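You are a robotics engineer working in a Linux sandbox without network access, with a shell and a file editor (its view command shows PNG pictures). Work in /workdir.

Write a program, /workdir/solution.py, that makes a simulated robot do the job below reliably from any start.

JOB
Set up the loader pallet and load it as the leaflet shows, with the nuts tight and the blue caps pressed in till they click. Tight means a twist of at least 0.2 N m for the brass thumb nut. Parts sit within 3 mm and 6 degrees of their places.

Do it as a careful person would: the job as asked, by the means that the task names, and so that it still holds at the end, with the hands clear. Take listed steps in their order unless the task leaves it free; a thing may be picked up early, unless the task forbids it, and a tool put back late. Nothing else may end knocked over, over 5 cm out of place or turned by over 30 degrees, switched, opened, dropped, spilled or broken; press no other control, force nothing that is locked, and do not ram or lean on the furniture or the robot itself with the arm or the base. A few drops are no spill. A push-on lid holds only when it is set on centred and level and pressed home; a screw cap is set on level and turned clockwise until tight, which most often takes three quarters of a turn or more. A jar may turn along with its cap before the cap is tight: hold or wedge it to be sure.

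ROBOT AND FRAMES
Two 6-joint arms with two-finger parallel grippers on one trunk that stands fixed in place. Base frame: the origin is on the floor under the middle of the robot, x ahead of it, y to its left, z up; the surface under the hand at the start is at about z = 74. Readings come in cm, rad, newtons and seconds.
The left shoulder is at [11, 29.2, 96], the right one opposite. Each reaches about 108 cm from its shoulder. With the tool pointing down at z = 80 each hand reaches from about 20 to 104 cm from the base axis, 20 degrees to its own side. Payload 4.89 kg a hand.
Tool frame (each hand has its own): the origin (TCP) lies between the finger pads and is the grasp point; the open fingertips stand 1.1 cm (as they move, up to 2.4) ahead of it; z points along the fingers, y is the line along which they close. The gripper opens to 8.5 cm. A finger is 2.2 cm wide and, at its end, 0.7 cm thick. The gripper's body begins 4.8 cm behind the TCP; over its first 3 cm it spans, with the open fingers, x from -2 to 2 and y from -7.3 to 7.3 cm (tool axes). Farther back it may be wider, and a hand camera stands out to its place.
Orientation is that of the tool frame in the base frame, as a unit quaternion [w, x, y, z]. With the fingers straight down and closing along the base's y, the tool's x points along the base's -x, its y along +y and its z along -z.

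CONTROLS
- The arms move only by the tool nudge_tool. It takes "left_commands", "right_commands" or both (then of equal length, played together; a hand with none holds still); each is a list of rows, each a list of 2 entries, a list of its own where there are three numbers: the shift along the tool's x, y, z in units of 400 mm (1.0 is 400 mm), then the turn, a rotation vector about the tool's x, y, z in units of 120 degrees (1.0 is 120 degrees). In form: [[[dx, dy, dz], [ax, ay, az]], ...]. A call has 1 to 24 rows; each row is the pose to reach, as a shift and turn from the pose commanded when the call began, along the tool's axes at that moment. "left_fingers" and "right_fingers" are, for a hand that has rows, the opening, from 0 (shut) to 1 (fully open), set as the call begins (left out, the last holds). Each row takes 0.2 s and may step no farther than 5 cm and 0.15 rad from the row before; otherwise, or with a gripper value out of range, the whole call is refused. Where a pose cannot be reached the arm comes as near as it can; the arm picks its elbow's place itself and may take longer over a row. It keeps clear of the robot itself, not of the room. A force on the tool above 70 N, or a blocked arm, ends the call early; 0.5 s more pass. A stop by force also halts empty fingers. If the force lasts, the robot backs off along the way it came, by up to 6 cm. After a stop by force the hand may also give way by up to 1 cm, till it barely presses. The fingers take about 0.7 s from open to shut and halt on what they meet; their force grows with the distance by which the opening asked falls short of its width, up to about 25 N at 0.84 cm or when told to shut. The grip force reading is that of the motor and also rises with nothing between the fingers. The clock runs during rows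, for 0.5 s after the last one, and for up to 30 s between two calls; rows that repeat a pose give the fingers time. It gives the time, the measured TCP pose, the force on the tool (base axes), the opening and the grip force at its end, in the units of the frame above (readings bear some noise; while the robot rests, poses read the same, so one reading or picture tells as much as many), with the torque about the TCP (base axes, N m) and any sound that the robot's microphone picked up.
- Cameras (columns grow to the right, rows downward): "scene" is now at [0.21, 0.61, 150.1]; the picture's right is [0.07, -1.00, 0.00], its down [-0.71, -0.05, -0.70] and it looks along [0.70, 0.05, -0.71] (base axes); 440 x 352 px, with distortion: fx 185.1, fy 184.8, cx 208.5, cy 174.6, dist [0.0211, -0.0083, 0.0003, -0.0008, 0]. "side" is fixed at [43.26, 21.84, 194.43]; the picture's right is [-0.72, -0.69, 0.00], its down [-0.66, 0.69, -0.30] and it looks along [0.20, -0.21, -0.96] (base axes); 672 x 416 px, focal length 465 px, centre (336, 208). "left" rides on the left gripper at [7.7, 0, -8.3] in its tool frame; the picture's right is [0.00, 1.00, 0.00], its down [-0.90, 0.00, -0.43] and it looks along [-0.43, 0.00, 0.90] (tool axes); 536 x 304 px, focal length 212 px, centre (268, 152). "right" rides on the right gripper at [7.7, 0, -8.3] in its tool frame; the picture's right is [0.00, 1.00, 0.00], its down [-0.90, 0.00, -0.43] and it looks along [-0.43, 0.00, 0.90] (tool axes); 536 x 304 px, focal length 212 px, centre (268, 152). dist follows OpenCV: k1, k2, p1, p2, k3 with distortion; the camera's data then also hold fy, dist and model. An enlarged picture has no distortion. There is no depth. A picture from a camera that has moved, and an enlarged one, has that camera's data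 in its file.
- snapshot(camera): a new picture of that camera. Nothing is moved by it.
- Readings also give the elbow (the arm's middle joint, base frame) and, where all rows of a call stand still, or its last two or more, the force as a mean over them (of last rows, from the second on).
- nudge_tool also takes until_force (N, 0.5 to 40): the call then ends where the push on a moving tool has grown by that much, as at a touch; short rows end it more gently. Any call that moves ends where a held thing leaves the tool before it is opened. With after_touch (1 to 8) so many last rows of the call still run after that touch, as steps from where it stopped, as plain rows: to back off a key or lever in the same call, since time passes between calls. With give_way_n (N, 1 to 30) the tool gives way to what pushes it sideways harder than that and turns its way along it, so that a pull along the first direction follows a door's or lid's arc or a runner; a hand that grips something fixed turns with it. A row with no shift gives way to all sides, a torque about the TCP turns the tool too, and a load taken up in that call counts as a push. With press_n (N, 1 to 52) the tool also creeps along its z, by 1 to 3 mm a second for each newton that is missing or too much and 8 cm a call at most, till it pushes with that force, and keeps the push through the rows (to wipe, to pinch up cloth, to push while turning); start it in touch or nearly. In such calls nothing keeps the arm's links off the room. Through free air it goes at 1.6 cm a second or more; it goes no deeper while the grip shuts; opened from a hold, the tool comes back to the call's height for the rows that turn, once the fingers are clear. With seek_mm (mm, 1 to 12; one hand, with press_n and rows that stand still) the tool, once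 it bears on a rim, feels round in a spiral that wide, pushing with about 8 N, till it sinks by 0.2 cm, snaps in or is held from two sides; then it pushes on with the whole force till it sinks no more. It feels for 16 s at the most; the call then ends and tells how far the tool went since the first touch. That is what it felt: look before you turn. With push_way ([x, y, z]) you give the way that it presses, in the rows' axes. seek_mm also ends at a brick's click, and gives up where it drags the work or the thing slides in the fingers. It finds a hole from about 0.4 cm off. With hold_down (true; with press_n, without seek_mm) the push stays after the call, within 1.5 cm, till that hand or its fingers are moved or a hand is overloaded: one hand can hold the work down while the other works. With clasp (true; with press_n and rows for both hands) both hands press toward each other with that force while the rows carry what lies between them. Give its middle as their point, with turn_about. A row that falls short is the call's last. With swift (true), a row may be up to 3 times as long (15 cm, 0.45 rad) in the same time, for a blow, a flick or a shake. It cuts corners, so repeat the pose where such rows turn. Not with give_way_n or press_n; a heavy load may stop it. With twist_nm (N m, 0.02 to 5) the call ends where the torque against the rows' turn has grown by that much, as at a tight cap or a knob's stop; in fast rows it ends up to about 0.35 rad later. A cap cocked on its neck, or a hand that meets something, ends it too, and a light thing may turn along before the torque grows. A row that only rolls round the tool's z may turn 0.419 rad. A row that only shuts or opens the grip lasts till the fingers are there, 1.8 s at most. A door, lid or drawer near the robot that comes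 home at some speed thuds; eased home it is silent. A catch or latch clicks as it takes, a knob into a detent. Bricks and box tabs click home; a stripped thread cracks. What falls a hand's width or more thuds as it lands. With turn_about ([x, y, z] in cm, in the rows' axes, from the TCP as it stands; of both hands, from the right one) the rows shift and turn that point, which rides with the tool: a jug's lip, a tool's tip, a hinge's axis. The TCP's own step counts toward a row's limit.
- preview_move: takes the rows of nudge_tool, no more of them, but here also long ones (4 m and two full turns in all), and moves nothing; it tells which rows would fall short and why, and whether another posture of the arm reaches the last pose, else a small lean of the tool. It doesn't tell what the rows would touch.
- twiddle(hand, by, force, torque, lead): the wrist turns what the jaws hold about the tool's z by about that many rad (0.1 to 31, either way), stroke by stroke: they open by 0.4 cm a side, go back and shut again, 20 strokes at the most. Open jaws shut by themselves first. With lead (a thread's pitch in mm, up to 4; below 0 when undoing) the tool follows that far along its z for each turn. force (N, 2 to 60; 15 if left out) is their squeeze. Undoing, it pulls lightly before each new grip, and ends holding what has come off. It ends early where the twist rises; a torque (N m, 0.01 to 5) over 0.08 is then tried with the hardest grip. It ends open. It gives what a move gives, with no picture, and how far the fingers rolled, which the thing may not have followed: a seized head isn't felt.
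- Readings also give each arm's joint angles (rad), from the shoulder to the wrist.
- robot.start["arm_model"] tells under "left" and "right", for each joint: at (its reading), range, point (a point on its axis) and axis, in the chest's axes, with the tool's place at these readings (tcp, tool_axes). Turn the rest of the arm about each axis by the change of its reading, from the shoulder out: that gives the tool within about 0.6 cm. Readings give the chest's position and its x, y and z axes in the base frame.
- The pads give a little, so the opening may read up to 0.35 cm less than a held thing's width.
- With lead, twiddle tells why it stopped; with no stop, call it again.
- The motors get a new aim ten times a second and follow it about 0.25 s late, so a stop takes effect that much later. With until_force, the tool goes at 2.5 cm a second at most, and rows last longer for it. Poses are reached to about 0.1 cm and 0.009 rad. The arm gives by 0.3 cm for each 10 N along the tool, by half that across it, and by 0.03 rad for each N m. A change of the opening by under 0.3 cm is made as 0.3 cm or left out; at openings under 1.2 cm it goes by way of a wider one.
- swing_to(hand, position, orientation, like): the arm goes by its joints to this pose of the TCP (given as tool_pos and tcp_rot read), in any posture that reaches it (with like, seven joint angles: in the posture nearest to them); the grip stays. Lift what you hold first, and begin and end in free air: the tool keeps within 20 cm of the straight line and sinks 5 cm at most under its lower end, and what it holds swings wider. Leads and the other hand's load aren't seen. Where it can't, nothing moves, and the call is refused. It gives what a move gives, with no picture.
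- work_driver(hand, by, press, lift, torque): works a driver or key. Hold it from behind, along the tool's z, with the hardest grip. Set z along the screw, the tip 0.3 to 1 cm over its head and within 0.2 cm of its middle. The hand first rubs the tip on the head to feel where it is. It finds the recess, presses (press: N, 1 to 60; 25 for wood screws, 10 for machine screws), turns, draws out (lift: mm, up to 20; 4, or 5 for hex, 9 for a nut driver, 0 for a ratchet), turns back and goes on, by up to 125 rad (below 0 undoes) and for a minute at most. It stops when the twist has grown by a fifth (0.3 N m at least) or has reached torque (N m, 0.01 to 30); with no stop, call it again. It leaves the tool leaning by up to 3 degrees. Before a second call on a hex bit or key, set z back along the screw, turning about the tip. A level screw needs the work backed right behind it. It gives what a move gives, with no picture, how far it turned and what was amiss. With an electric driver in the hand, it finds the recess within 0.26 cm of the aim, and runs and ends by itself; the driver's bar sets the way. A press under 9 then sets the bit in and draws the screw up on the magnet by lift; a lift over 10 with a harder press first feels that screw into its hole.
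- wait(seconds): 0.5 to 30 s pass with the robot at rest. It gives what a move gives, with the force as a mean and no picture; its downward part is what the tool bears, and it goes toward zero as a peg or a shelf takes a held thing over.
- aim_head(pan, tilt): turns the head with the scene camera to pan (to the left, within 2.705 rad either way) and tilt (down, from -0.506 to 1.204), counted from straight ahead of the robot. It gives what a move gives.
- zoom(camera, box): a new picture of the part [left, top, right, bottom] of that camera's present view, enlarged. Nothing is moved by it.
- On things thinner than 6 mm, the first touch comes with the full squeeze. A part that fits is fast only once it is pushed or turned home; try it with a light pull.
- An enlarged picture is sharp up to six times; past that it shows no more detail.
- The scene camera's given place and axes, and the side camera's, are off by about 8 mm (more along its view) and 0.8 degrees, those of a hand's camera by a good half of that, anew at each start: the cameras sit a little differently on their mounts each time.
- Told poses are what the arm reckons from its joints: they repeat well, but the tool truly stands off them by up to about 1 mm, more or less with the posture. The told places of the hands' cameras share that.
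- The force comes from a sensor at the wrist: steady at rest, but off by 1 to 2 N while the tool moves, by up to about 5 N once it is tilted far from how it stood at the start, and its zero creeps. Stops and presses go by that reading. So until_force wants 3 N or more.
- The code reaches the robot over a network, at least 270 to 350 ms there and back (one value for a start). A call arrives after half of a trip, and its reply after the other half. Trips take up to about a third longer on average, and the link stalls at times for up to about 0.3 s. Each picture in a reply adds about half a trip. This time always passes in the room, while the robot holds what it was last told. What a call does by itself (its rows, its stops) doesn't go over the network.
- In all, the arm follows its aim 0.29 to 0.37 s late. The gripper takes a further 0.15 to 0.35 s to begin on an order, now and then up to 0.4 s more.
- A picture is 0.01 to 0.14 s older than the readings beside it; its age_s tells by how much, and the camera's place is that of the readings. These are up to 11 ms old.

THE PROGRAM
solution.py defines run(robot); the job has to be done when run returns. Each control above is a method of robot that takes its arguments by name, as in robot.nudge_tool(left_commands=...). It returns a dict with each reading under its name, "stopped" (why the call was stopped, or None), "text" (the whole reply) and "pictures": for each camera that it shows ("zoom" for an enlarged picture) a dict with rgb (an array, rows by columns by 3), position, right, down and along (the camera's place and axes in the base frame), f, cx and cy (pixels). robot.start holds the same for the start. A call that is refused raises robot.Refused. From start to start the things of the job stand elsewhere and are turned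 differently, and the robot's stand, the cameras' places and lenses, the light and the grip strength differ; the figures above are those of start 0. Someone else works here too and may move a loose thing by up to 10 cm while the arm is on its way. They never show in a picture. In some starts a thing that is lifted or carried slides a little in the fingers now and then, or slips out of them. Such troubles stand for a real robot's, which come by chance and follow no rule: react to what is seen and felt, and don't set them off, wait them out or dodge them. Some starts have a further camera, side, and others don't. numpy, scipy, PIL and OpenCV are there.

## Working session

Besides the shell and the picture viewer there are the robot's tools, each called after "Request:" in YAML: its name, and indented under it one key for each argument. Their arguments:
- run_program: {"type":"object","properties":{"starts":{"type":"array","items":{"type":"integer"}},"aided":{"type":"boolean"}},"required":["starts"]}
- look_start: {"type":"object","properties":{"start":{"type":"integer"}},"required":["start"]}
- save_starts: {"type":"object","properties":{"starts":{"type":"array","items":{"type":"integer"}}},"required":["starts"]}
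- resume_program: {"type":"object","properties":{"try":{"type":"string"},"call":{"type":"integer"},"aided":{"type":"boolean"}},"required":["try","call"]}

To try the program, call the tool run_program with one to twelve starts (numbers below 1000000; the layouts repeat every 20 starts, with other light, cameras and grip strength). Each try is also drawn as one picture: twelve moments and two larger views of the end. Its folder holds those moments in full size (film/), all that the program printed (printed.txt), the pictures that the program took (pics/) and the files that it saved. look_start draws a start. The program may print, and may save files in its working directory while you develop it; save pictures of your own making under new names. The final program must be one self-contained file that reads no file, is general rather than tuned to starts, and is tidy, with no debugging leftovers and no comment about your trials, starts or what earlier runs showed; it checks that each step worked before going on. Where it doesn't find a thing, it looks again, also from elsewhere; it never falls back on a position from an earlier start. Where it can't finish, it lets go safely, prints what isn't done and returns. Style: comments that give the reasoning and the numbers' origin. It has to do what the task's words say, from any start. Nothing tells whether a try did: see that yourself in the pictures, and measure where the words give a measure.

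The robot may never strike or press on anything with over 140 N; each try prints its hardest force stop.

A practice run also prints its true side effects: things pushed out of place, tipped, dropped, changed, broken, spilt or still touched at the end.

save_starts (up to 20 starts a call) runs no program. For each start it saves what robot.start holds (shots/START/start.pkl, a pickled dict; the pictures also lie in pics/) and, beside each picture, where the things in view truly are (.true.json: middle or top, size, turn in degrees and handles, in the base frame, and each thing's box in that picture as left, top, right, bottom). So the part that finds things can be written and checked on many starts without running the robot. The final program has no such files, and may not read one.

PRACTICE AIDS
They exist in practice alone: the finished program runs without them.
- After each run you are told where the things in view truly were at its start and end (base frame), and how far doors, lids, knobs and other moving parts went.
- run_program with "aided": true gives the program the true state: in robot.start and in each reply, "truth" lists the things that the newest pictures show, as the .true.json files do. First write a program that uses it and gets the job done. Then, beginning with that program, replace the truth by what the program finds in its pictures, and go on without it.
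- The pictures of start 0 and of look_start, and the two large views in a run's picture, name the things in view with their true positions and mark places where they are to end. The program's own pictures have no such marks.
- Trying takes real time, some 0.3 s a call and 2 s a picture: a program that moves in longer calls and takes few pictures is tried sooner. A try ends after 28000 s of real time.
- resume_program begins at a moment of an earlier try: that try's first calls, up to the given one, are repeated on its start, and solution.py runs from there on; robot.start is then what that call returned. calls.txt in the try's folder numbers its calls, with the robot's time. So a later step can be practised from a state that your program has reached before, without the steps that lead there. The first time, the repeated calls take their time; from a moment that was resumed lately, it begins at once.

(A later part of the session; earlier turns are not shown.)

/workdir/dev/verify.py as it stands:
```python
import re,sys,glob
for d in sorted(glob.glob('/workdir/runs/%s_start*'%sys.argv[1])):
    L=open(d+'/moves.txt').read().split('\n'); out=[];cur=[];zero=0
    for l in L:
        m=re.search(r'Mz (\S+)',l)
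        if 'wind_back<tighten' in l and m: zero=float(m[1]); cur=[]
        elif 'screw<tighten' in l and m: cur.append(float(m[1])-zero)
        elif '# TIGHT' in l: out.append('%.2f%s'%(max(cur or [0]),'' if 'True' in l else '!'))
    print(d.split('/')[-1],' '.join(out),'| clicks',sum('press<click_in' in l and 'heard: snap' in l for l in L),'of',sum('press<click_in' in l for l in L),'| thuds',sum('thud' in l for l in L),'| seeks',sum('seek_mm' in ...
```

Request:
run_program:
  starts: [50,51,52,53,54,55,56,57,58,59]

```text
start 50: the program ran to its end; ended at 1500 s after 629 calls; force stops 0; side effects: none; picture: runs/022_start50/film.png
truly, at the start (base frame, cm): plate spacer middle [81.3, 45.0, 74.8], turned -109.0 degrees; plate spacer middle [64.2, 26.3, 74.8], turned -170.0 degrees; plate spacer middle [75.1, 33.4, 74.8], turned 170.0 degrees; plate spacer middle [68.6, 31.8, 74.8], turned -23.0 degrees; pocket plate middle [52.1, 14.2, 76.5], turned -73.0 degrees; pocket plate middle [50.7, -19.6, 76.5], turned 103.0 degrees; cast blank middle [80.8, 16.5, 77.7], turned 175.0 degrees; finished hub middle [74.9, -32.9, 77.6], turned -133.0 degrees; cast blank middle [92.1, 26.2, 77.7], turned -157.0 degrees; finished hub middle [91.3, -36.1, 77.6], turned -24.0 degrees; cast blank middle [74.7, 39.8, 77.7], turned -1.0 degrees; finished hub middle [81.1, -44.3, 77.6], turned 87.0 degrees; yellow lot marker middle [69.6, -42.5, 76.9], turned 0.0 degrees; brass thumb nut middle [48.4, 34.4, 74.8], turned -164.0 degrees; brass thumb nut middle [62.5, 33.4, 74.8], turned -30.0 degrees; brass thumb nut middle [66.0, 17.5, 74.8], turned -33.0 degrees
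truly, at the end (base frame, cm): plate spacer middle [64.6, -17.9, 75.9], turned -138.0 degrees; plate spacer middle [73.4, 9.8, 75.9], turned -155.0 degrees; plate spacer middle [73.4, -17.8, 75.9], turned 142.0 degrees; plate spacer middle [64.6, 9.8, 75.9], turned -53.0 degrees; pocket plate middle [64.6, -3.9, 77.8], turned -90.0 degrees; pocket plate middle [73.4, -4.1, 77.8], turned 90.0 degrees; cast blank middle [64.7, 4.1, 78.9], turned 163.0 degrees; finished hub middle [73.5, -12.0, 78.8], turned -112.0 degrees; cast blank middle [64.6, -12.0, 78.9], turned 90.0 degrees; finished hub middle [73.5, 3.9, 78.8], turned 5.0 degrees; cast blank middle [64.6, -3.9, 78.9], turned -43.0 degrees; finished hub middle [73.4, -3.9, 78.8], turned 117.0 degrees; yellow lot marker middle [69.0, -21.9, 78.1], turned 90.0 degrees; brass thumb nut middle [64.6, -17.8, 78.0], turned -93.0 degrees; brass thumb nut middle [73.4, -17.8, 78.0], turned 43.0 degrees; brass thumb nut middle [73.4, 9.8, 78.0], turned 99.0 degrees
1064 a hub has left the fingers
1089 a hub has gone from its place
1293 a blank has left the fingers
1500 done

start 51: the program ran to its end; ended at 1282 s after 522 calls; force stops 0; side effects: none; picture: runs/022_start51/film.png
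truly, at the start (base frame, cm): plate spacer middle [43.8, -1.1, 74.8], turned -97.0 degrees; plate spacer middle [75.4, 18.4, 74.8], turned -8.0 degrees; plate spacer middle [71.4, 20.0, 74.8], turned -34.0 degrees; plate spacer middle [63.9, 40.3, 74.8], turned -134.0 degrees; pocket plate middle [45.5, 24.9, 76.0], turned 108.0 degrees; pocket plate middle [52.8, -9.5, 76.3], turned -177.0 degrees; cast blank middle [78.9, 31.3, 77.7], turned 1.0 degrees; finished hub middle [67.5, -27.0, 77.6], turned -144.0 degrees; cast blank middle [69.7, 27.3, 77.7], turned -80.0 degrees; finished hub middle [45.7, -39.9, 77.6], turned -56.0 degrees; cast blank middle [73.0, 45.4, 77.7], turned 135.0 degrees; finished hub middle [63.4, -38.7, 77.6], turned -82.0 degrees; yellow lot marker middle [78.6, -43.3, 76.9], turned -128.0 degrees; brass thumb nut middle [76.5, 8.3, 74.8], turned 146.0 degrees; brass thumb nut middle [49.6, 5.2, 74.8], turned -59.0 degrees; brass thumb nut middle [57.7, 46.0, 74.8], turned -154.0 degrees
truly, at the end (base frame, cm): plate spacer middle [68.4, -17.8, 75.9], turned -141.0 degrees; plate spacer middle [68.5, 9.8, 75.9], turned 7.0 degrees; plate spacer middle [59.6, -17.8, 75.9], turned -94.0 degrees; plate spacer middle [59.6, 9.8, 75.9], turned 168.0 degrees; pocket plate middle [59.6, -4.0, 77.8], turned 90.0 degrees; pocket plate middle [68.4, -4.1, 77.8], turned 90.0 degrees; cast blank middle [59.6, -12.1, 78.9], turned -29.0 degrees; finished hub middle [68.4, -4.3, 78.8], turned -116.0 degrees; cast blank middle [59.7, -4.0, 78.9], turned -111.0 degrees; finished hub middle [68.5, -12.2, 78.8], turned -26.0 degrees; cast blank middle [59.6, 3.9, 78.9], turned 90.0 degrees; finished hub middle [68.5, 3.9, 78.8], turned -53.0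 degrees; yellow lot marker middle [64.1, -21.9, 78.1], turned -90.0 degrees; brass thumb nut middle [68.4, -17.8, 78.0], turned 173.0 degrees; brass thumb nut middle [59.6, -17.8, 78.0], turned -102.0 degrees; brass thumb nut middle [59.6, 9.8, 78.0], turned -83.0 degrees
1282 done

start 52: the program ran to its end; ended at 1263 s after 535 calls; force stops 0; side effects: none; picture: runs/022_start52/film.png
truly, at the start (base frame, cm): plate spacer middle [65.3, 17.9, 74.8], turned -74.0 degrees; plate spacer middle [55.5, -5.6, 74.8], turned 172.0 degrees; plate spacer middle [84.9, 0.2, 74.8], turned -132.0 degrees; plate spacer middle [65.4, 34.8, 74.8], turned -94.0 degrees; pocket plate middle [56.0, 26.9, 76.0], turned -91.0 degrees; pocket plate middle [49.0, -29.4, 76.5], turned -74.0 degrees; cast blank middle [80.2, 12.9, 77.7], turned -46.0 degrees; finished hub middle [78.1, -51.6, 77.6], turned 72.0 degrees; cast blank middle [68.9, 10.5, 77.7], turned 166.0 degrees; finished hub middle [68.5, -38.9, 77.6], turned 172.0 degrees; cast blank middle [77.5, 46.3, 77.7], turned 111.0 degrees; finished hub middle [82.7, -62.8, 77.6], turned -9.0 degrees; yellow lot marker middle [85.6, -32.5, 76.9], turned 100.0 degrees; brass thumb nut middle [50.7, -7.1, 74.8], turned 167.0 degrees; brass thumb nut middle [83.7, 25.0, 74.8], turned 93.0 degrees; brass thumb nut middle [73.8, 24.7, 74.8], turned -147.0 degrees
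truly, at the end (base frame, cm): plate spacer middle [64.6, -22.8, 75.9], turned -90.0 degrees; plate spacer middle [73.4, -22.8, 75.9], turned 127.0 degrees; plate spacer middle [64.6, 4.8, 75.9], turned -163.0 degrees; plate spacer middle [73.3, 4.8, 75.9], turned -124.0 degrees; pocket plate middle [64.7, -9.0, 77.8], turned -90.0 degrees; pocket plate middle [73.4, -9.1, 77.8], turned -90.0 degrees; cast blank middle [64.8, -9.1, 78.9], turned -61.0 degrees; finished hub middle [73.5, -17.1, 78.8], turned 105.0 degrees; cast blank middle [64.8, -17.0, 78.9], turned 148.0 degrees; finished hub middle [73.4, -9.0, 78.8], turned -160.0 degrees; cast blank middle [64.7, -1.1, 78.9], turned 66.0 degrees; finished hub middle [73.3, -1.0, 78.8], turned 34.0 degrees; yellow lot marker middle [69.0, -27.0, 78.1], turned 90.0 degrees; brass thumb nut middle [64.6, -22.8, 78.0], turned 133.0 degrees; brass thumb nut middle [73.4, -22.8, 78.0], turned 44.0 degrees; brass thumb nut middle [73.4, 4.8, 78.0], turned 178.0 degrees
1263 done

start 53: the program ran to its end; ended at 1365 s after 538 calls; force stops 0; side effects: none; picture: runs/022_start53/film.png
truly, at the start (base frame, cm): plate spacer middle [79.7, 50.7, 74.8], turned -75.0 degrees; plate spacer middle [52.8, 40.7, 74.8], turned -146.0 degrees; plate spacer middle [89.9, 23.0, 74.8], turned 55.0 degrees; plate spacer middle [93.3, 34.7, 74.8], turned -29.0 degrees; pocket plate middle [50.9, 19.5, 76.5], turned -93.0 degrees; pocket plate middle [51.3, -14.5, 76.5], turned 74.0 degrees; cast blank middle [75.6, 20.5, 77.7], turned -148.0 degrees; finished hub middle [81.7, -24.5, 77.6], turned -79.0 degrees; cast blank middle [78.1, 32.1, 77.7], turned -166.0 degrees; finished hub middle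 [68.2, -28.8, 77.6], turned -91.0 degrees; cast blank middle [64.3, 49.7, 77.7], turned -29.0 degrees; finished hub middle [71.2, -57.3, 77.6], turned 18.0 degrees; yellow lot marker middle [78.2, -34.6, 76.9], turned 72.0 degrees; brass thumb nut middle [61.8, 21.9, 74.8], turned -99.0 degrees; brass thumb nut middle [48.0, 39.5, 74.8], turned 77.0 degrees; brass thumb nut middle [69.5, 34.8, 74.8], turned 68.0 degrees
truly, at the end (base frame, cm): plate spacer middle [73.4, 14.8, 75.9], turned -165.0 degrees; plate spacer middle [64.6, -12.8, 75.9], turned 154.0 degrees; plate spacer middle [64.6, 14.8, 75.9], turned 70.0 degrees; plate spacer middle [73.4, -12.8, 75.9], turned -45.0 degrees; pocket plate middle [73.5, 1.0, 77.8], turned -90.0 degrees; pocket plate middle [64.6, 0.9, 77.8], turned 90.0 degrees; cast blank middle [64.6, 8.9, 78.9], turned -161.0 degrees; finished hub middle [73.5, 1.0, 78.8], turned -55.0 degrees; cast blank middle [64.6, 0.9, 78.9], turned 164.0 degrees; finished hub middle [73.5, -7.0, 78.8], turned -71.0 degrees; cast blank middle [64.6, -7.1, 78.9], turned -72.0 degrees; finished hub middle [73.4, 9.0, 78.8], turned 75.0 degrees; yellow lot marker middle [69.0, -16.9, 78.1], turned 90.0 degrees; brass thumb nut middle [73.4, 14.8, 78.0], turned -14.0 degrees; brass thumb nut middle [64.6, -12.8, 78.0], turned 149.0 degrees; brass thumb nut middle [73.4, -12.8, 78.0], turned 111.0 degrees
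1030 a hub has left the fingers
1365 done

start 54: the program ran to its end; ended at 1272 s after 535 calls; force stops 0; side effects: none; picture: runs/022_start54/film.png
truly, at the start (base frame, cm): plate spacer middle [60.3, 41.9, 74.8], turned -177.0 degrees; plate spacer middle [49.8, 32.5, 74.8], turned 124.0 degrees; plate spacer middle [54.4, 44.9, 74.8], turned 73.0 degrees; plate spacer middle [73.5, 38.9, 74.8], turned 178.0 degrees; pocket plate middle [38.8, 19.9, 76.0], turned -93.0 degrees; pocket plate middle [38.7, -20.4, 76.5], turned -79.0 degrees; cast blank middle [61.0, 23.0, 77.7], turned -33.0 degrees; finished hub middle [66.0, -26.5, 77.6], turned -120.0 degrees; cast blank middle [60.8, 34.5, 77.7], turned -140.0 degrees; finished hub middle [84.6, -29.9, 77.6], turned -91.0 degrees; cast blank middle [61.9, 50.8, 77.7], turned 73.0 degrees; finished hub middle [62.8, -43.0, 77.6], turned 15.0 degrees; yellow lot marker middle [49.3, -35.5, 76.9], turned 102.0 degrees; brass thumb nut middle [42.3, 0.0, 74.8], turned -110.0 degrees; brass thumb nut middle [68.7, 25.8, 74.8], turned 92.0 degrees; brass thumb nut middle [72.1, 31.8, 74.8], turned 119.0 degrees
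truly, at the end (base frame, cm): plate spacer middle [54.5, -12.8, 75.9], turned 108.0 degrees; plate spacer middle [63.3, 14.8, 75.9], turned 124.0 degrees; plate spacer middle [54.7, 14.8, 75.9], turned 43.0 degrees; plate spacer middle [63.4, -12.8, 75.9], turned 148.0 degrees; pocket plate middle [54.6, 1.0, 77.8], turned -90.0 degrees; pocket plate middle [63.4, 1.0, 77.8], turned -90.0 degrees; cast blank middle [54.7, 1.0, 78.9], turned -52.0 degrees; finished hub middle [63.5, 1.0, 78.8], turned -93.0 degrees; cast blank middle [54.6, -7.0, 78.9], turned -174.0 degrees; finished hub middle [63.5, -6.9, 78.8], turned -65.0 degrees; cast blank middle [54.7, 9.0, 78.9], turned 22.0 degrees; finished hub middle [63.2, 9.0, 78.8], turned 84.0 degrees; yellow lot marker middle [59.1, -16.9, 78.1], turned 90.0 degrees; brass thumb nut middle [54.6, 14.8, 78.0], turned -105.0 degrees; brass thumb nut middle [63.4, 14.8, 78.0], turned -164.0 degrees; brass thumb nut middle [63.4, -12.8, 78.0], turned -165.0 degrees
1272 done

start 55: the program ran to its end; ended at 1778 s after 682 calls; force stops 0; side effects: none; picture: runs/022_start55/film.png
truly, at the start (base frame, cm): plate spacer middle [90.8, 41.0, 74.8], turned -96.0 degrees; plate spacer middle [89.6, 17.4, 74.8], turned 166.0 degrees; plate spacer middle [77.3, 31.1, 74.8], turned 119.0 degrees; plate spacer middle [60.9, 26.2, 74.8], turned -51.0 degrees; pocket plate middle [59.4, 7.0, 76.5], turned -100.0 degrees; pocket plate middle [57.9, -30.9, 76.5], turned -95.0 degrees; cast blank middle [78.8, 18.6, 77.7], turned 8.0 degrees; finished hub middle [90.5, -34.7, 77.6], turned -77.0 degrees; cast blank middle [95.0, 25.6, 77.7], turned -77.0 degrees; finished hub middle [80.7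, -39.3, 77.6], turned -1.0 degrees; cast blank middle [85.5, 33.4, 77.7], turned -90.0 degrees; finished hub middle [96.1, -54.7, 77.6], turned 109.0 degrees; yellow lot marker middle [72.3, -34.6, 76.9], turned 51.0 degrees; brass thumb nut middle [71.6, 22.3, 74.8], turned 161.0 degrees; brass thumb nut middle [56.4, 31.1, 74.8], turned 56.0 degrees; brass thumb nut middle [86.4, 23.0, 74.8], turned -86.0 degrees
truly, at the end (base frame, cm): plate spacer middle [74.7, -22.8, 75.9], turned -155.0 degrees; plate spacer middle [83.4, 4.8, 75.9], turned 151.0 degrees; plate spacer middle [83.4, -22.7, 75.9], turned 5.0 degrees; plate spacer middle [74.6, 4.8, 75.9], turned -96.0 degrees; pocket plate middle [74.6, -8.9, 77.8], turned -90.0 degrees; pocket plate middle [83.4, -9.0, 77.8], turned -90.0 degrees; cast blank middle [74.6, -16.9, 78.9], turned 92.0 degrees; finished hub middle [83.4, -9.0, 78.8], turned -63.0 degrees; cast blank middle [74.7, -0.8, 78.9], turned -97.0 degrees; finished hub middle [83.4, -17.1, 78.8], turned 18.0 degrees; cast blank middle [74.6, -8.9, 78.9], turned -117.0 degrees; finished hub middle [83.4, -0.9, 78.8], turned 151.0 degrees; yellow lot marker middle [79.0, -26.9, 78.1], turned 90.0 degrees; brass thumb nut middle [74.6, -22.8, 78.0], turned 111.0 degrees; brass thumb nut middle [83.4, 4.8, 78.0], turned 75.0 degrees; brass thumb nut middle [83.4, -22.8, 78.0], turned -127.0 degrees
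236 a spacer has left the fingers
384 a spacer has left the fingers
981 a nut has left the fingers
1178 a hub has left the fingers
1340 a cap has left the fingers
1417 there is no room to put down a cap
1506 a blank has left the fingers
1538 a blank has left the fingers
1778 done

start 56: the program ran to its end; ended at 1445 s after 571 calls; force stops 0; side effects: none; picture: runs/022_start56/film.png
truly, at the start (base frame, cm): plate spacer middle [59.2, 9.8, 74.8], turned 72.0 degrees; plate spacer middle [69.7, 30.6, 74.8], turned 162.0 degrees; plate spacer middle [46.0, -10.4, 74.8], turned 32.0 degrees; plate spacer middle [62.3, 3.9, 74.8], turned 177.0 degrees; pocket plate middle [37.8, 9.7, 76.3], turned -86.0 degrees; pocket plate middle [56.6, -19.4, 76.3], turned 174.0 degrees; cast blank middle [72.1, -2.8, 77.7], turned 91.0 degrees; finished hub middle [70.8, -39.6, 77.6], turned -102.0 degrees; cast blank middle [60.7, 40.7, 77.7], turned 40.0 degrees; finished hub middle [64.3, -50.8, 77.6], turned 7.0 degrees; cast blank middle [52.3, 9.0, 77.7], turned 177.0 degrees; finished hub middle [52.7, -71.5, 77.6], turned -8.0 degrees; yellow lot marker middle [55.0, -39.5, 76.9], turned 172.0 degrees; brass thumb nut middle [52.6, 29.5, 74.8], turned -117.0 degrees; brass thumb nut middle [49.1, 19.8, 74.8], turned 98.0 degrees; brass thumb nut middle [78.2, 12.1, 74.8], turned 170.0 degrees
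truly, at the end (base frame, cm): plate spacer middle [63.4, -0.2, 75.9], turned 88.0 degrees; plate spacer middle [54.6, -0.2, 75.9], turned 116.0 degrees; plate spacer middle [63.4, -27.8, 75.9], turned 3.0 degrees; plate spacer middle [54.7, -27.8, 75.9], turned 177.0 degrees; pocket plate middle [63.4, -14.1, 77.8], turned -90.0 degrees; pocket plate middle [54.6, -14.0, 77.8], turned -90.0 degrees; cast blank middle [54.6, -22.0, 78.9], turned 76.0 degrees; finished hub middle [63.5, -14.1, 78.8], turned -74.0 degrees; cast blank middle [54.7, -14.1, 78.9], turned -8.0 degrees; finished hub middle [63.4, -6.3, 78.8], turned 95.0 degrees; cast blank middle [54.7, -6.1, 78.9], turned 168.0 degrees; finished hub middle [63.5, -22.1, 78.8], turned 48.0 degrees; yellow lot marker middle [59.0, -31.9, 78.1], turned -90.0 degrees; brass thumb nut middle [63.4, -0.2, 78.0], turned -96.0 degrees; brass thumb nut middle [63.4, -27.8, 78.0], turned -134.0 degrees; brass thumb nut middle [54.6, -0.2, 78.0], turned -153.0 degrees
212 a spacer has left the fingers
1084 a hub has left the fingers
1445 done

start 57: the program ran to its end; ended at 1582 s after 630 calls; force stops 0; side effects: none; picture: runs/022_start57/film.png
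truly, at the start (base frame, cm): plate spacer middle [71.5, 24.2, 74.8], turned -155.0 degrees; plate spacer middle [56.5, 35.4, 74.8], turned 23.0 degrees; plate spacer middle [91.3, 10.2, 74.8], turned -97.0 degrees; plate spacer middle [87.5, 18.6, 74.8], turned -141.0 degrees; pocket plate middle [58.6, 14.7, 76.5], turned 86.0 degrees; pocket plate middle [53.0, -23.3, 76.0], turned -102.0 degrees; cast blank middle [74.7, 16.6, 77.7], turned -78.0 degrees; finished hub middle [79.3, -30.1, 77.6], turned -99.0 degrees; cast blank middle [80.0, 27.0, 77.7], turned 177.0 degrees; finished hub middle [84.1, -42.7, 77.6], turned 91.0 degrees; cast blank middle [84.3, 41.1, 77.7], turned 177.0 degrees; finished hub middle [80.9, -54.5, 77.6], turned -37.0 degrees; yellow lot marker middle [64.4, -39.5, 76.9], turned -100.0 degrees; brass thumb nut middle [72.5, 31.8, 74.8], turned 140.0 degrees; brass thumb nut middle [60.2, 45.2, 74.8], turned -51.0 degrees; brass thumb nut middle [63.0, 39.0, 74.8], turned 89.0 degrees
truly, at the end (base frame, cm): plate spacer middle [69.6, -17.8, 75.9], turned -170.0 degrees; plate spacer middle [78.4, -17.8, 75.9], turned -21.0 degrees; plate spacer middle [69.6, 9.8, 75.9], turned -94.0 degrees; plate spacer middle [78.4, 9.8, 75.9], turned -126.0 degrees; pocket plate middle [69.6, -4.0, 77.8], turned 90.0 degrees; pocket plate middle [78.4, -4.0, 77.8], turned -90.0 degrees; cast blank middle [69.6, -4.1, 78.9], turned -93.0 degrees; finished hub middle [78.4, -12.0, 78.8], turned -84.0 degrees; cast blank middle [69.5, 3.9, 78.9], turned 162.0 degrees; finished hub middle [78.4, 4.1, 78.8], turned 120.0 degrees; cast blank middle [69.6, -12.0, 78.9], turned 115.0 degrees; finished hub middle [78.4, -3.8, 78.8], turned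 6.0 degrees; yellow lot marker middle [74.0, -21.9, 78.1], turned -90.0 degrees; brass thumb nut middle [78.4, 9.8, 78.0], turned -149.0 degrees; brass thumb nut middle [69.6, 9.8, 78.0], turned -102.0 degrees; brass thumb nut middle [78.4, -17.8, 78.0], turned 53.0 degrees
355 a nut has left the fingers
1075 a hub was missed by the fingers
1274 a blank has left the fingers
1388 there is no room to put down a blank
1582 done

start 58: the program ran to its end; ended at 1569 s after 630 calls; force stops 0; side effects: none; picture: runs/022_start58/film.png
truly, at the start (base frame, cm): plate spacer middle [52.6, 49.4, 74.8], turned -73.0 degrees; plate spacer middle [73.2, 33.2, 74.8], turned -52.0 degrees; plate spacer middle [48.4, 40.7, 74.8], turned 98.0 degrees; plate spacer middle [56.0, 24.5, 74.8], turned 132.0 degrees; pocket plate middle [45.5, 18.8, 76.5], turned -103.0 degrees; pocket plate middle [45.1, -18.4, 76.5], turned -91.0 degrees; cast blank middle [63.8, 25.3, 77.7], turned -107.0 degrees; finished hub middle [76.5, -30.2, 77.6], turned 37.0 degrees; cast blank middle [86.3, 33.5, 77.7], turned -120.0 degrees; finished hub middle [61.4, -45.0, 77.6], turned -29.0 degrees; cast blank middle [45.2, 49.9, 77.7], turned 115.0 degrees; finished hub middle [88.2, -37.3, 77.6], turned -12.0 degrees; yellow lot marker middle [58.3, -32.9, 76.9], turned -9.0 degrees; brass thumb nut middle [59.6, 33.8, 74.8], turned 71.0 degrees; brass thumb nut middle [57.7, 39.2, 74.8], turned -155.0 degrees; brass thumb nut middle [76.3, 46.7, 74.8], turned 107.0 degrees
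truly, at the end (base frame, cm): plate spacer middle [68.4, 14.8, 75.9], turned -88.0 degrees; plate spacer middle [59.6, 14.8, 75.9], turned -67.0 degrees; plate spacer middle [59.6, -12.8, 75.9], turned 23.0 degrees; plate spacer middle [68.4, -12.8, 75.9], turned 117.0 degrees; pocket plate middle [59.6, 1.0, 77.8], turned -90.0 degrees; pocket plate middle [68.4, 1.0, 77.8], turned -90.0 degrees; cast blank middle [59.6, 9.0, 78.9], turned -121.0 degrees; finished hub middle [68.4, -7.0, 78.8], turned 50.0 degrees; cast blank middle [59.6, 1.0, 78.9], turned -155.0 degrees; finished hub middle [68.5, 1.0, 78.8], turned 13.0 degrees; cast blank middle [59.7, -7.1, 78.9], turned 58.0 degrees; finished hub middle [68.4, 9.1, 78.8], turned 31.0 degrees; yellow lot marker middle [64.0, -16.9, 78.1], turned 90.0 degrees; brass thumb nut middle [68.4, -12.8, 78.0], turned 144.0 degrees; brass thumb nut middle [59.6, 14.8, 78.0], turned 158.0 degrees; brass thumb nut middle [59.6, -12.8, 78.0], turned 159.0 degrees
859 a nut has left the fingers
900 there is no room to put down a nut
1406 a blank has left the fingers
1569 done

start 59: the program ran to its end; ended at 1277 s after 520 calls; force stops 0; side effects: none; picture: runs/022_start59/film.png
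truly, at the start (base frame, cm): plate spacer middle [49.1, 38.2, 74.8], turned -111.0 degrees; plate spacer middle [77.1, -10.8, 74.8], turned -104.0 degrees; plate spacer middle [63.6, 34.9, 74.8], turned -77.0 degrees; plate spacer middle [61.5, 49.8, 74.8], turned 84.0 degrees; pocket plate middle [45.7, 14.5, 76.5], turned -106.0 degrees; pocket plate middle [45.9, -19.3, 76.5], turned -90.0 degrees; cast blank middle [72.2, 18.8, 77.7], turned 88.0 degrees; finished hub middle [55.8, -27.6, 77.6], turned 79.0 degrees; cast blank middle [84.5, 29.6, 77.7], turned -50.0 degrees; finished hub middle [65.1, -30.0, 77.6], turned -90.0 degrees; cast blank middle [69.1, 43.5, 77.7], turned 34.0 degrees; finished hub middle [62.1, -44.4, 77.6], turned -109.0 degrees; yellow lot marker middle [87.0, -37.8, 76.9], turned -51.0 degrees; brass thumb nut middle [65.2, 16.4, 74.8], turned 58.0 degrees; brass thumb nut middle [80.2, 2.9, 74.8], turned 12.0 degrees; brass thumb nut middle [64.2, 25.7, 74.8], turned -85.0 degrees
truly, at the end (base frame, cm): plate spacer middle [59.6, 9.7, 75.9], turned -171.0 degrees; plate spacer middle [68.4, -17.8, 75.9], turned -133.0 degrees; plate spacer middle [59.6, -17.8, 75.9], turned -137.0 degrees; plate spacer middle [68.4, 9.8, 75.9], turned 39.0 degrees; pocket plate middle [59.6, -3.9, 77.8], turned -90.0 degrees; pocket plate middle [68.4, -3.9, 77.8], turned -90.0 degrees; cast blank middle [59.6, -4.1, 78.9], turned 60.0 degrees; finished hub middle [68.5, -12.0, 78.8], turned 94.0 degrees; cast blank middle [59.6, 4.0, 78.9], turned -78.0 degrees; finished hub middle [68.5, 4.1, 78.8], turned -61.0 degrees; cast blank middle [59.6, -12.1, 78.9], turned -15.0 degrees; finished hub middle [68.2, -3.8, 78.8], turned -57.0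 degrees; yellow lot marker middle [64.0, -21.9, 78.1], turned -90.0 degrees; brass thumb nut middle [59.6, -17.8, 78.0], turned 23.0 degrees; brass thumb nut middle [68.4, -17.8, 78.0], turned -20.0 degrees; brass thumb nut middle [59.6, 9.8, 78.0], turned -48.0 degrees
1277 done
```

```bash
cd /workdir; python3 dev/verify.py 022; for s in 51 56 59; do echo == $s; grep -h '# \(HOLD\|SITE\|INSERT\|PLACED\)\|insert\|click_in\|let_go' runs/022_start$s/moves.txt | awk '/HOLD.*hub/{f=1} /HOLD.*blank/{f=0} f || /inspect|PLACED.*confirm/' | sed 's/  */ /g; s/op None //; s/stopped in row/ROW/' | cut -c1-170 | awk '/HOLD.*cap/{c=1} c || /PLACED/'; grep 'PLACED' runs/022_start$s/moves.txt | tail -9 | grep hub; done
```

```text
022_start50 0.28 0.27 0.26 0.27 | clicks 3 of 3 | thuds 0 | seeks 5
022_start51 0.31 0.31 0.35 0.32 | clicks 3 of 3 | thuds 0 | seeks 6
022_start52 0.36 0.38 0.39 0.35 | clicks 3 of 3 | thuds 0 | seeks 6
022_start53 0.32 0.34 0.32 0.35 | clicks 3 of 3 | thuds 0 | seeks 6
022_start54 0.30 0.31 0.31 0.31 | clicks 3 of 3 | thuds 0 | seeks 7
022_start55 0.31 0.32 0.36 0.34 | clicks 3 of 3 | thuds 2 | seeks 6
022_start56 0.30 0.32 0.32 0.32 | clicks 3 of 3 | thuds 1 | seeks 6
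022_start57 0.36 0.34 0.33 0.38 | clicks 3 of 3 | thuds 0 | seeks 4
022_start58 0.29 0.30 0.28 0.29 | clicks 3 of 3 | thuds 0 | seeks 5
022_start59 0.35 0.31 0.33 0.33 | clicks 3 of 3 | thuds 0 | seeks 5
== 51
 # PLACED 069_place hub [ 0.02 -0.16 -0. -0. -0. 2.71] [0.82 0.99]
 # PLACED 072_place hub [ 0.05 -0.12 -0. -0. -0. 4.98] [0.83 1. ]
 # PLACED 075_place hub [ 0.02 -0.02 -0. -0. -0. -6.05] [0.82 1. ]
 # HOLD 077_place cap [-0.01 -0.04 0. 0. 0. -0. ] [0.71 0.72]
 # SITE 077_place hub [ 0.01 0.01 -0. -0. -0. 0. ] 
1049.5 r feel<insert<place rows 6 {'until_force': 4.0} -> [68.55, -4.15, 86.95] err [0.04, -0.03, 0.01] roll -1.84 lean 0 F [0.7, 0.3, 1.1] Mz 0.01 w 1.37 
1051.7 r feel<insert<place rows 9 {'until_force': 5.0} -> [68.52, -4.14, 86.16] err [0.01, -0.02, 0.88] roll -1.84 lean 0 F [0.5, 0.3, 0.7] Mz 0.00 w 1.37 ROW 7 (right ha
1069.9 r press<insert<place rows 5 {'press_n': 8, 'seek_mm': 4} -> [68.27, -4.68, 85.41] err [-0.25, -0.54, -0.75] roll -1.82 lean 1 F [6.3, 5.1, 7.9] Mz 0.04 w 1.37 the 
 # INSERT cap gap -0.02 True xy [-0.2 -0.52]
1072.5 r press<click_in<place rows 8 {'press_n': 28} -> [68.31, -4.51, 85.25] err [0.04, 0.17, -0.16] roll -1.82 lean 1 F [5.3, 6.4, 27.6] Mz 0.02 w 1.37 heard: snap
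1075.1 r grip<let_go<place rows 2 op 3.17 -> [68.32, -4.49, 85.25] err [0.01, 0.02, 0.0] roll -1.82 lean 1 F [0.9, -0.1, 1.1] Mz 0.00 w 3.15 
 # HOLD 079_place cap [ 0.01 -0. -0. -0. 0. 0. ] [0.75 0.75]
 # SITE 079_place hub [ 0.01 0.05 -0. -0. -0. 0. ] 
1097.6 r feel<insert<place rows 6 {'until_force': 4.0} -> [68.49, -12.16, 86.89] err [0.05, -0.04, 0.0] roll -1.52 lean 0 F [0.7, 0.1, 1.0] Mz 0.01 w 1.41 
1100.5 r feel<insert<place rows 9 {'until_force': 5.0} -> [68.47, -12.14, 85.34] err [0.03, -0.02, 0.11] roll -1.52 lean 0 F [1.0, 0.0, 2.4] Mz 0.01 w 1.41 
 # INSERT cap gap -0.04 True xy [ 0.05 -0.04]
1103.0 r press<click_in<place rows 8 {'press_n': 28} -> [68.48, -12.17, 85.2] err [0.04, -0.05, -0.03] roll -1.52 lean 1 F [-5.0, -2.1, 26.6] Mz 0.03 w 1.41 heard: snap
1105.7 r grip<let_go<place rows 2 op 3.21 -> [68.48, -12.18, 85.21] err [0.0, -0.01, 0.01] roll -1.52 lean 1 F [1.4, -0.1, 0.9] Mz 0.01 w 3.25 
 # HOLD 081_place cap [0.1 0.01 0. 0. 0. 0. ] [0.46 0.56]
 # SITE 081_place hub [ 0.01 -0.08 -0. -0. -0. 0. ] 
1125.6 r feel<insert<place rows 7 {'until_force': 4.0} -> [68.52, 3.75, 86.86] err [-0.02, -0.02, -0.02] roll -1.35 lean 0 F [1.1, 0.1, 0.7] Mz 0.02 w 1.41 
1128.4 r feel<insert<place rows 9 {'until_force': 5.0} -> [68.53, 3.78, 85.32] err [-0.01, 0.01, 0.1] roll -1.35 lean 0 F [0.9, 0.1, 2.5] Mz 0.02 w 1.41 
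 # INSERT cap gap -0.05 True xy [-0.02 -0. ]
1131.0 r press<click_in<place rows 8 {'press_n': 28} -> [68.57, 3.82, 85.2] err [0.03, 0.05, -0.02] roll -1.35 lean 0 F [-4.8, -1.2, 28.0] Mz 0.05 w 1.41 heard: snap
1133.9 r grip<let_go<place rows 2 op 3.21 -> [68.56, 3.81, 85.21] err [-0.01, -0.01, 0.01] roll -1.35 lean 0 F [1.0, 0.2, 0.7] Mz 0.03 w 3.25 
 # PLACED 094_inspect plate [ 0.03 -0.01 -0.18 0.3 -0.66 -0.07] [0.8 0.63]
 # PLACED 094_inspect plate [-0.03 0.01 -0.14 -0.19 1.2 0.11] [0.75 0.64]
 # PLACED 094_inspect hub [ 0.03 -0.07 -0. -0. 0. 0.55] [0.73 1. ]
 # PLACED 094_inspect hub [-0.08 -0.28 0. -0. -0. -0. ] [0.72 1. ]
 # PLACED 094_inspect hub [ 0.09 -0.07 -0. 0. 0. 0. ] [0.63 1. ]
 # PLACED 094_inspect blank [ 0.05 -0.11 -0. 0. 0. 5.58] [0.77 1. ]
 # PLACED 094_inspect blank [ 0.13 -0.02 -0. -0. 0. 3.43] [0.8 1. ]
 # PLACED 094_inspect blank [ 0.08 -0.05 -0. 0. 0. 3.32] [0.75 1. ]
 # PLACED 094_inspect marker [ 0. -0.22 0. -0. 0. -0.54] [0.61 0.16]
   # PLACED 094_inspect hub [ 0.03 -0.07 -0.   -0.    0.    0.55] [0.73 1.  ]
   # PLACED 094_inspect hub [-0.08 -0.28  0.   -0.   -0.   -0.  ] [0.72 1.  ]
   # PLACED 094_inspect hub [ 0.09 -0.07 -0.    0.    0.    0.  ] [0.63 1.  ]
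== 56
 # PLACED 072_place hub [ 0.09 -0.03 -0. -0. -0. 0.32] [0.87 1. ]
 # PLACED 075_place hub [ 0.01 -0.06 0. -0. -0. 2.31] [0.86 1. ]
 # PLACED 085_place hub [-0.01 -0.07 -0. -0. -0. 3.42] [0.86 1. ]
 # HOLD 087_place cap [0.03 0.01 0. 0. 0. 0. ] [0.66 0.62]
 # SITE 087_place hub [ 0. 0.05 0. 0. 0. -0. ] 
1200.3 r feel<insert<place rows 7 {'until_force': 4.0} -> [63.57, -13.97, 86.84] err [0.06, -0.01, -0.01] roll 0.81 lean 0 F [0.6, -0.7, 0.6] Mz -0.01 w 1.40 
1203.1 r feel<insert<place rows 9 {'until_force': 5.0} -> [63.54, -13.93, 85.37] err [0.03, 0.03, 0.18] roll 0.81 lean 0 F [-0.3, -0.4, 4.9] Mz 0.00 w 1.40 
 # INSERT cap gap 0.03 True xy [0.03 0.01]
1205.7 r press<click_in<place rows 8 {'press_n': 28} -> [63.53, -13.91, 85.15] err [0.02, 0.05, -0.04] roll 0.81 lean 0 F [-5.8, -0.4, 27.6] Mz 0.04 w 1.40 heard: snap
1208.4 r grip<let_go<place rows 2 op 3.2 -> [63.54, -13.9, 85.15] err [0.01, 0.01, 0.0] roll 0.81 lean 0 F [0.6, -0.4, 1.1] Mz 0.00 w 3.16 
 # HOLD 089_place cap [-0. 0. 0. 0. 0. 0.] [0.68 0.68]
 # SITE 089_place hub [ 0.05 0.14 0. 0. 0. -0. ] 
1233.1 r feel<insert<place rows 6 {'until_force': 4.0} -> [63.48, -5.95, 86.74] err [0.05, -0.01, -0.01] roll 0.74 lean 0 F [1.2, -0.7, 0.9] Mz -0.01 w 1.40 
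1235.2 r feel<insert<place rows 9 {'until_force': 5.0} -> [63.49, -5.96, 86.09] err [0.06, -0.02, 1.0] roll 0.74 lean 0 F [0.6, -0.8, 0.5] Mz 0.00 w 1.40 ROW 6 (right han
1253.2 r press<insert<place rows 5 {'press_n': 8, 'seek_mm': 4} -> [63.08, -6.34, 85.33] err [-0.41, -0.38, -0.76] roll 0.77 lean 1 F [8.4, 3.3, 8.9] Mz 0.02 w 1.40 the r
 # INSERT cap gap 0.09 True xy [-0.28 -0.38]
1256.0 r press<click_in<place rows 8 {'press_n': 28} -> [63.2, -6.23, 85.16] err [0.12, 0.11, -0.17] roll 0.77 lean 1 F [7.7, 4.9, 29.1] Mz 0.02 w 1.40 heard: snap
1258.7 r grip<let_go<place rows 2 op 3.2 -> [63.21, -6.22, 85.16] err [0.01, 0.01, 0.0] roll 0.77 lean 1 F [0.8, -0.2, 0.3] Mz -0.02 w 3.16 
 # HOLD 091_place cap [-0.03 -0.03 0. 0. 0. 0. ] [0.53 0.67]
 # SITE 091_place hub [ 0.07 0.16 0. 0. 0. -0. ] 
1283.1 r feel<insert<place rows 6 {'until_force': 4.0} -> [63.42, -22.34, 86.92] err [0.06, -0.02, -0.06] roll 1.32 lean 11 F [-0.1, -0.1, 0.6] Mz -0.01 w 1.40 
1286.3 r feel<insert<place rows 9 {'until_force': 5.0} -> [63.41, -22.34, 85.51] err [0.05, -0.02, 0.19] roll 1.32 lean 11 F [0.1, -0.4, 1.9] Mz -0.01 w 1.40 ROW 9 (right
 # INSERT cap gap 0.04 True xy [ 0.04 -0.01]
1289.0 r press<click_in<place rows 8 {'press_n': 28} -> [63.39, -22.33, 85.31] err [-0.02, 0.01, -0.2] roll 1.32 lean 12 F [-5.7, -1.0, 26.6] Mz 0.03 w 1.40 heard: snap
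1291.5 r grip<let_go<place rows 2 op 3.2 -> [63.45, -22.37, 85.28] err [0.06, -0.04, -0.03] roll 1.32 lean 12 F [0.6, -0.5, 0.9] Mz 0.01 w 3.16 
 # PLACED 105_inspect plate [-0.05 0.08 -0.15 0.43 0.74 0.15] [0.8 0.62]
 # PLACED 105_inspect plate [-0.07 0.13 -0.1 -0.03 0.92 0.33] [0.75 0.63]
 # PLACED 105_inspect hub [-0.11 -0.12 0. -0. 0. -0. ] [0.72 1. ]
 # PLACED 105_inspect hub [ 0.03 0.05 0. -0. 0. 0.18] [0.66 1. ]
 # PLACED 105_inspect hub [ 0.07 0.05 0. 0. 0. -0. ] [0.69 1. ]
 # PLACED 105_inspect blank [ 0.02 0.04 -0. -0. 0. 0.16] [0.8 1. ]
 # PLACED 105_inspect blank [ 0.13 0.03 -0. -0. 0. 3.38] [0.83 1. ]
 # PLACED 105_inspect blank [ 0.02 0.15 -0. 0. 0. 1.63] [0.77 1. ]
 # PLACED 105_inspect marker NONE [0. 0.]
 # PLACED 106_confirm marker [-0.04 0.15 0. 0. 0. -0.42] [0.83 1. ]
   # PLACED 105_inspect hub [-0.11 -0.12  0.   -0.    0.   -0.  ] [0.72 1.  ]
   # PLACED 105_inspect hub [ 0.03  0.05  0.   -0.    0.    0.18] [0.66 1.  ]
   # PLACED 105_inspect hub [ 0.07  0.05  0.    0.    0.   -0.  ] [0.69 1.  ]
== 59
 # PLACED 067_place hub [-0.08 -0.14 0. -0. -0. -0.64] [0.83 1. ]
 # PLACED 070_place hub [-0.01 -0.03 -0. -0. -0. 0.46] [0.84 1. ]
 # PLACED 073_place hub [-0.01 -0.01 -0. -0. -0. 0.4 ] [0.81 1. ]
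 # HOLD 075_place cap [-0. -0.02 0. -0. 0. 0. ] [0.75 0.75]
 # SITE 075_place hub [ 0.04 0.05 0. -0. -0. -0. ] 
1040.0 r feel<insert<place rows 6 {'until_force': 4.0} -> [68.47, -11.9, 86.88] err [-0.01, -0.04, -0.02] roll -1.83 lean 0 F [-0.2, -0.5, 0.4] Mz 0.01 w 1.40 
1042.9 r feel<insert<place rows 9 {'until_force': 5.0} -> [68.52, -11.92, 85.4] err [0.04, -0.06, 0.16] roll -1.83 lean 0 F [-0.5, -0.4, 1.2] Mz 0.00 w 1.40 ROW 9 (right 
 # INSERT cap gap 0.01 True xy [ 0.05 -0.07]
1045.4 r press<click_in<place rows 8 {'press_n': 28} -> [68.49, -11.93, 85.24] err [-0.03, -0.01, -0.16] roll -1.83 lean 0 F [-6.8, -2.9, 27.3] Mz -0.03 w 1.40 heard: sna
1048.2 r grip<let_go<place rows 2 op 3.2 -> [68.49, -11.94, 85.24] err [0.0, -0.01, 0.0] roll -1.83 lean 0 F [-0.4, -0.4, 0.4] Mz 0.00 w 3.24 
 # HOLD 077_place cap [ 0.02 -0.02 0. -0. 0. -0. ] [0.71 0.66]
 # SITE 077_place hub [-0. 0.02 0. -0. -0. -0. ] 
1068.3 r feel<insert<place rows 6 {'until_force': 4.0} -> [68.53, -3.91, 86.79] err [0.04, -0.03, -0.06] roll -1.93 lean 0 F [-0.6, -0.6, 0.6] Mz 0.01 w 1.40 
1070.3 r feel<insert<place rows 9 {'until_force': 5.0} -> [68.51, -3.9, 86.18] err [0.02, -0.02, 0.99] roll -1.93 lean 0 F [-0.6, -0.4, 0.7] Mz 0.01 w 1.40 ROW 6 (right h
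1088.4 r press<insert<place rows 5 {'press_n': 8, 'seek_mm': 4} -> [68.24, -3.86, 85.3] err [-0.27, 0.04, -0.88] roll -1.92 lean 0 F [-3.4, -1.6, 8.9] Mz 0.01 w 1.40 the 
 # INSERT cap gap -0.04 True xy [-0.25 0.04]
1090.9 r press<click_in<place rows 8 {'press_n': 28} -> [68.21, -3.88, 85.21] err [-0.03, -0.02, -0.09] roll -1.92 lean 0 F [-6.7, -4.3, 26.0] Mz 0.03 w 1.40 heard: snap
1093.7 r grip<let_go<place rows 2 op 3.2 -> [68.21, -3.88, 85.21] err [0.0, 0.0, 0.0] roll -1.92 lean 0 F [0.1, -0.5, 0.1] Mz 0.00 w 3.24 
 # HOLD 079_place cap [ 0.01 -0.02 0. -0. 0. -0. ] [0.67 0.68]
 # SITE 079_place hub [ 0.08 -0.07 0. -0. -0. -0. ] 
1116.5 r feel<insert<place rows 6 {'until_force': 4.0} -> [68.54, 4.03, 87.01] err [-0.0, 0.02, 0.05] roll -2.02 lean 0 F [0.1, -0.6, 0.5] Mz 0.00 w 1.40 
1119.3 r feel<insert<place rows 9 {'until_force': 5.0} -> [68.5, 3.99, 85.43] err [-0.04, -0.02, 0.13] roll -2.02 lean 0 F [-0.5, -0.7, 3.1] Mz 0.00 w 1.40 
 # INSERT cap gap -0.02 True xy [-0.04 -0.01]
1121.8 r press<click_in<place rows 8 {'press_n': 28} -> [68.5, 4.01, 85.3] err [-0.04, -0.0, 0.0] roll -2.02 lean 0 F [-7.1, -5.2, 29.1] Mz 0.04 w 1.40 heard: snap
1124.4 r grip<let_go<place rows 2 op 3.2 -> [68.52, 4.01, 85.3] err [0.02, 0.0, 0.0] roll -2.02 lean 0 F [0.0, -0.6, 0.2] Mz 0.00 w 3.24 
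 # PLACED 092_inspect plate [-0.01 -0.06 0.01 0.04 -0.16 -0.26] [0.76 0.63]
 # PLACED 092_inspect plate [-0.04 -0.03 -0.01 -0.08 0.41 -0.25] [0.77 0.63]
 # PLACED 092_inspect hub [ 0.09 0.04 -0. -0. 0. 0. ] [0.71 1. ]
 # PLACED 092_inspect hub [-0.26 0.08 0. 0. 0. -0. ] [0.72 1. ]
 # PLACED 092_inspect hub [-0.01 -0.05 -0. 0. -0. 0. ] [0.71 1. ]
 # PLACED 092_inspect blank [ 0.03 -0.1 -0. 0. -0. 2.64] [0.74 1. ]
 # PLACED 092_inspect blank [ 0.03 -0.15 -0. 0. -0. 7.17] [0.77 1. ]
 # PLACED 092_inspect blank [-0.08 -0.16 -0. -0. -0. 5.61] [0.74 1. ]
 # PLACED 092_inspect marker [-0.04 -0.05 0. 0. 0. -0.37] [0.53 1. ]
   # PLACED 092_inspect hub [ 0.09  0.04 -0.   -0.    0.    0.  ] [0.71 1.  ]
   # PLACED 092_inspect hub [-0.26  0.08  0.    0.    0.   -0.  ] [0.72 1.  ]
   # PLACED 092_inspect hub [-0.01 -0.05 -0.    0.   -0.    0.  ] [0.71 1.  ]
```

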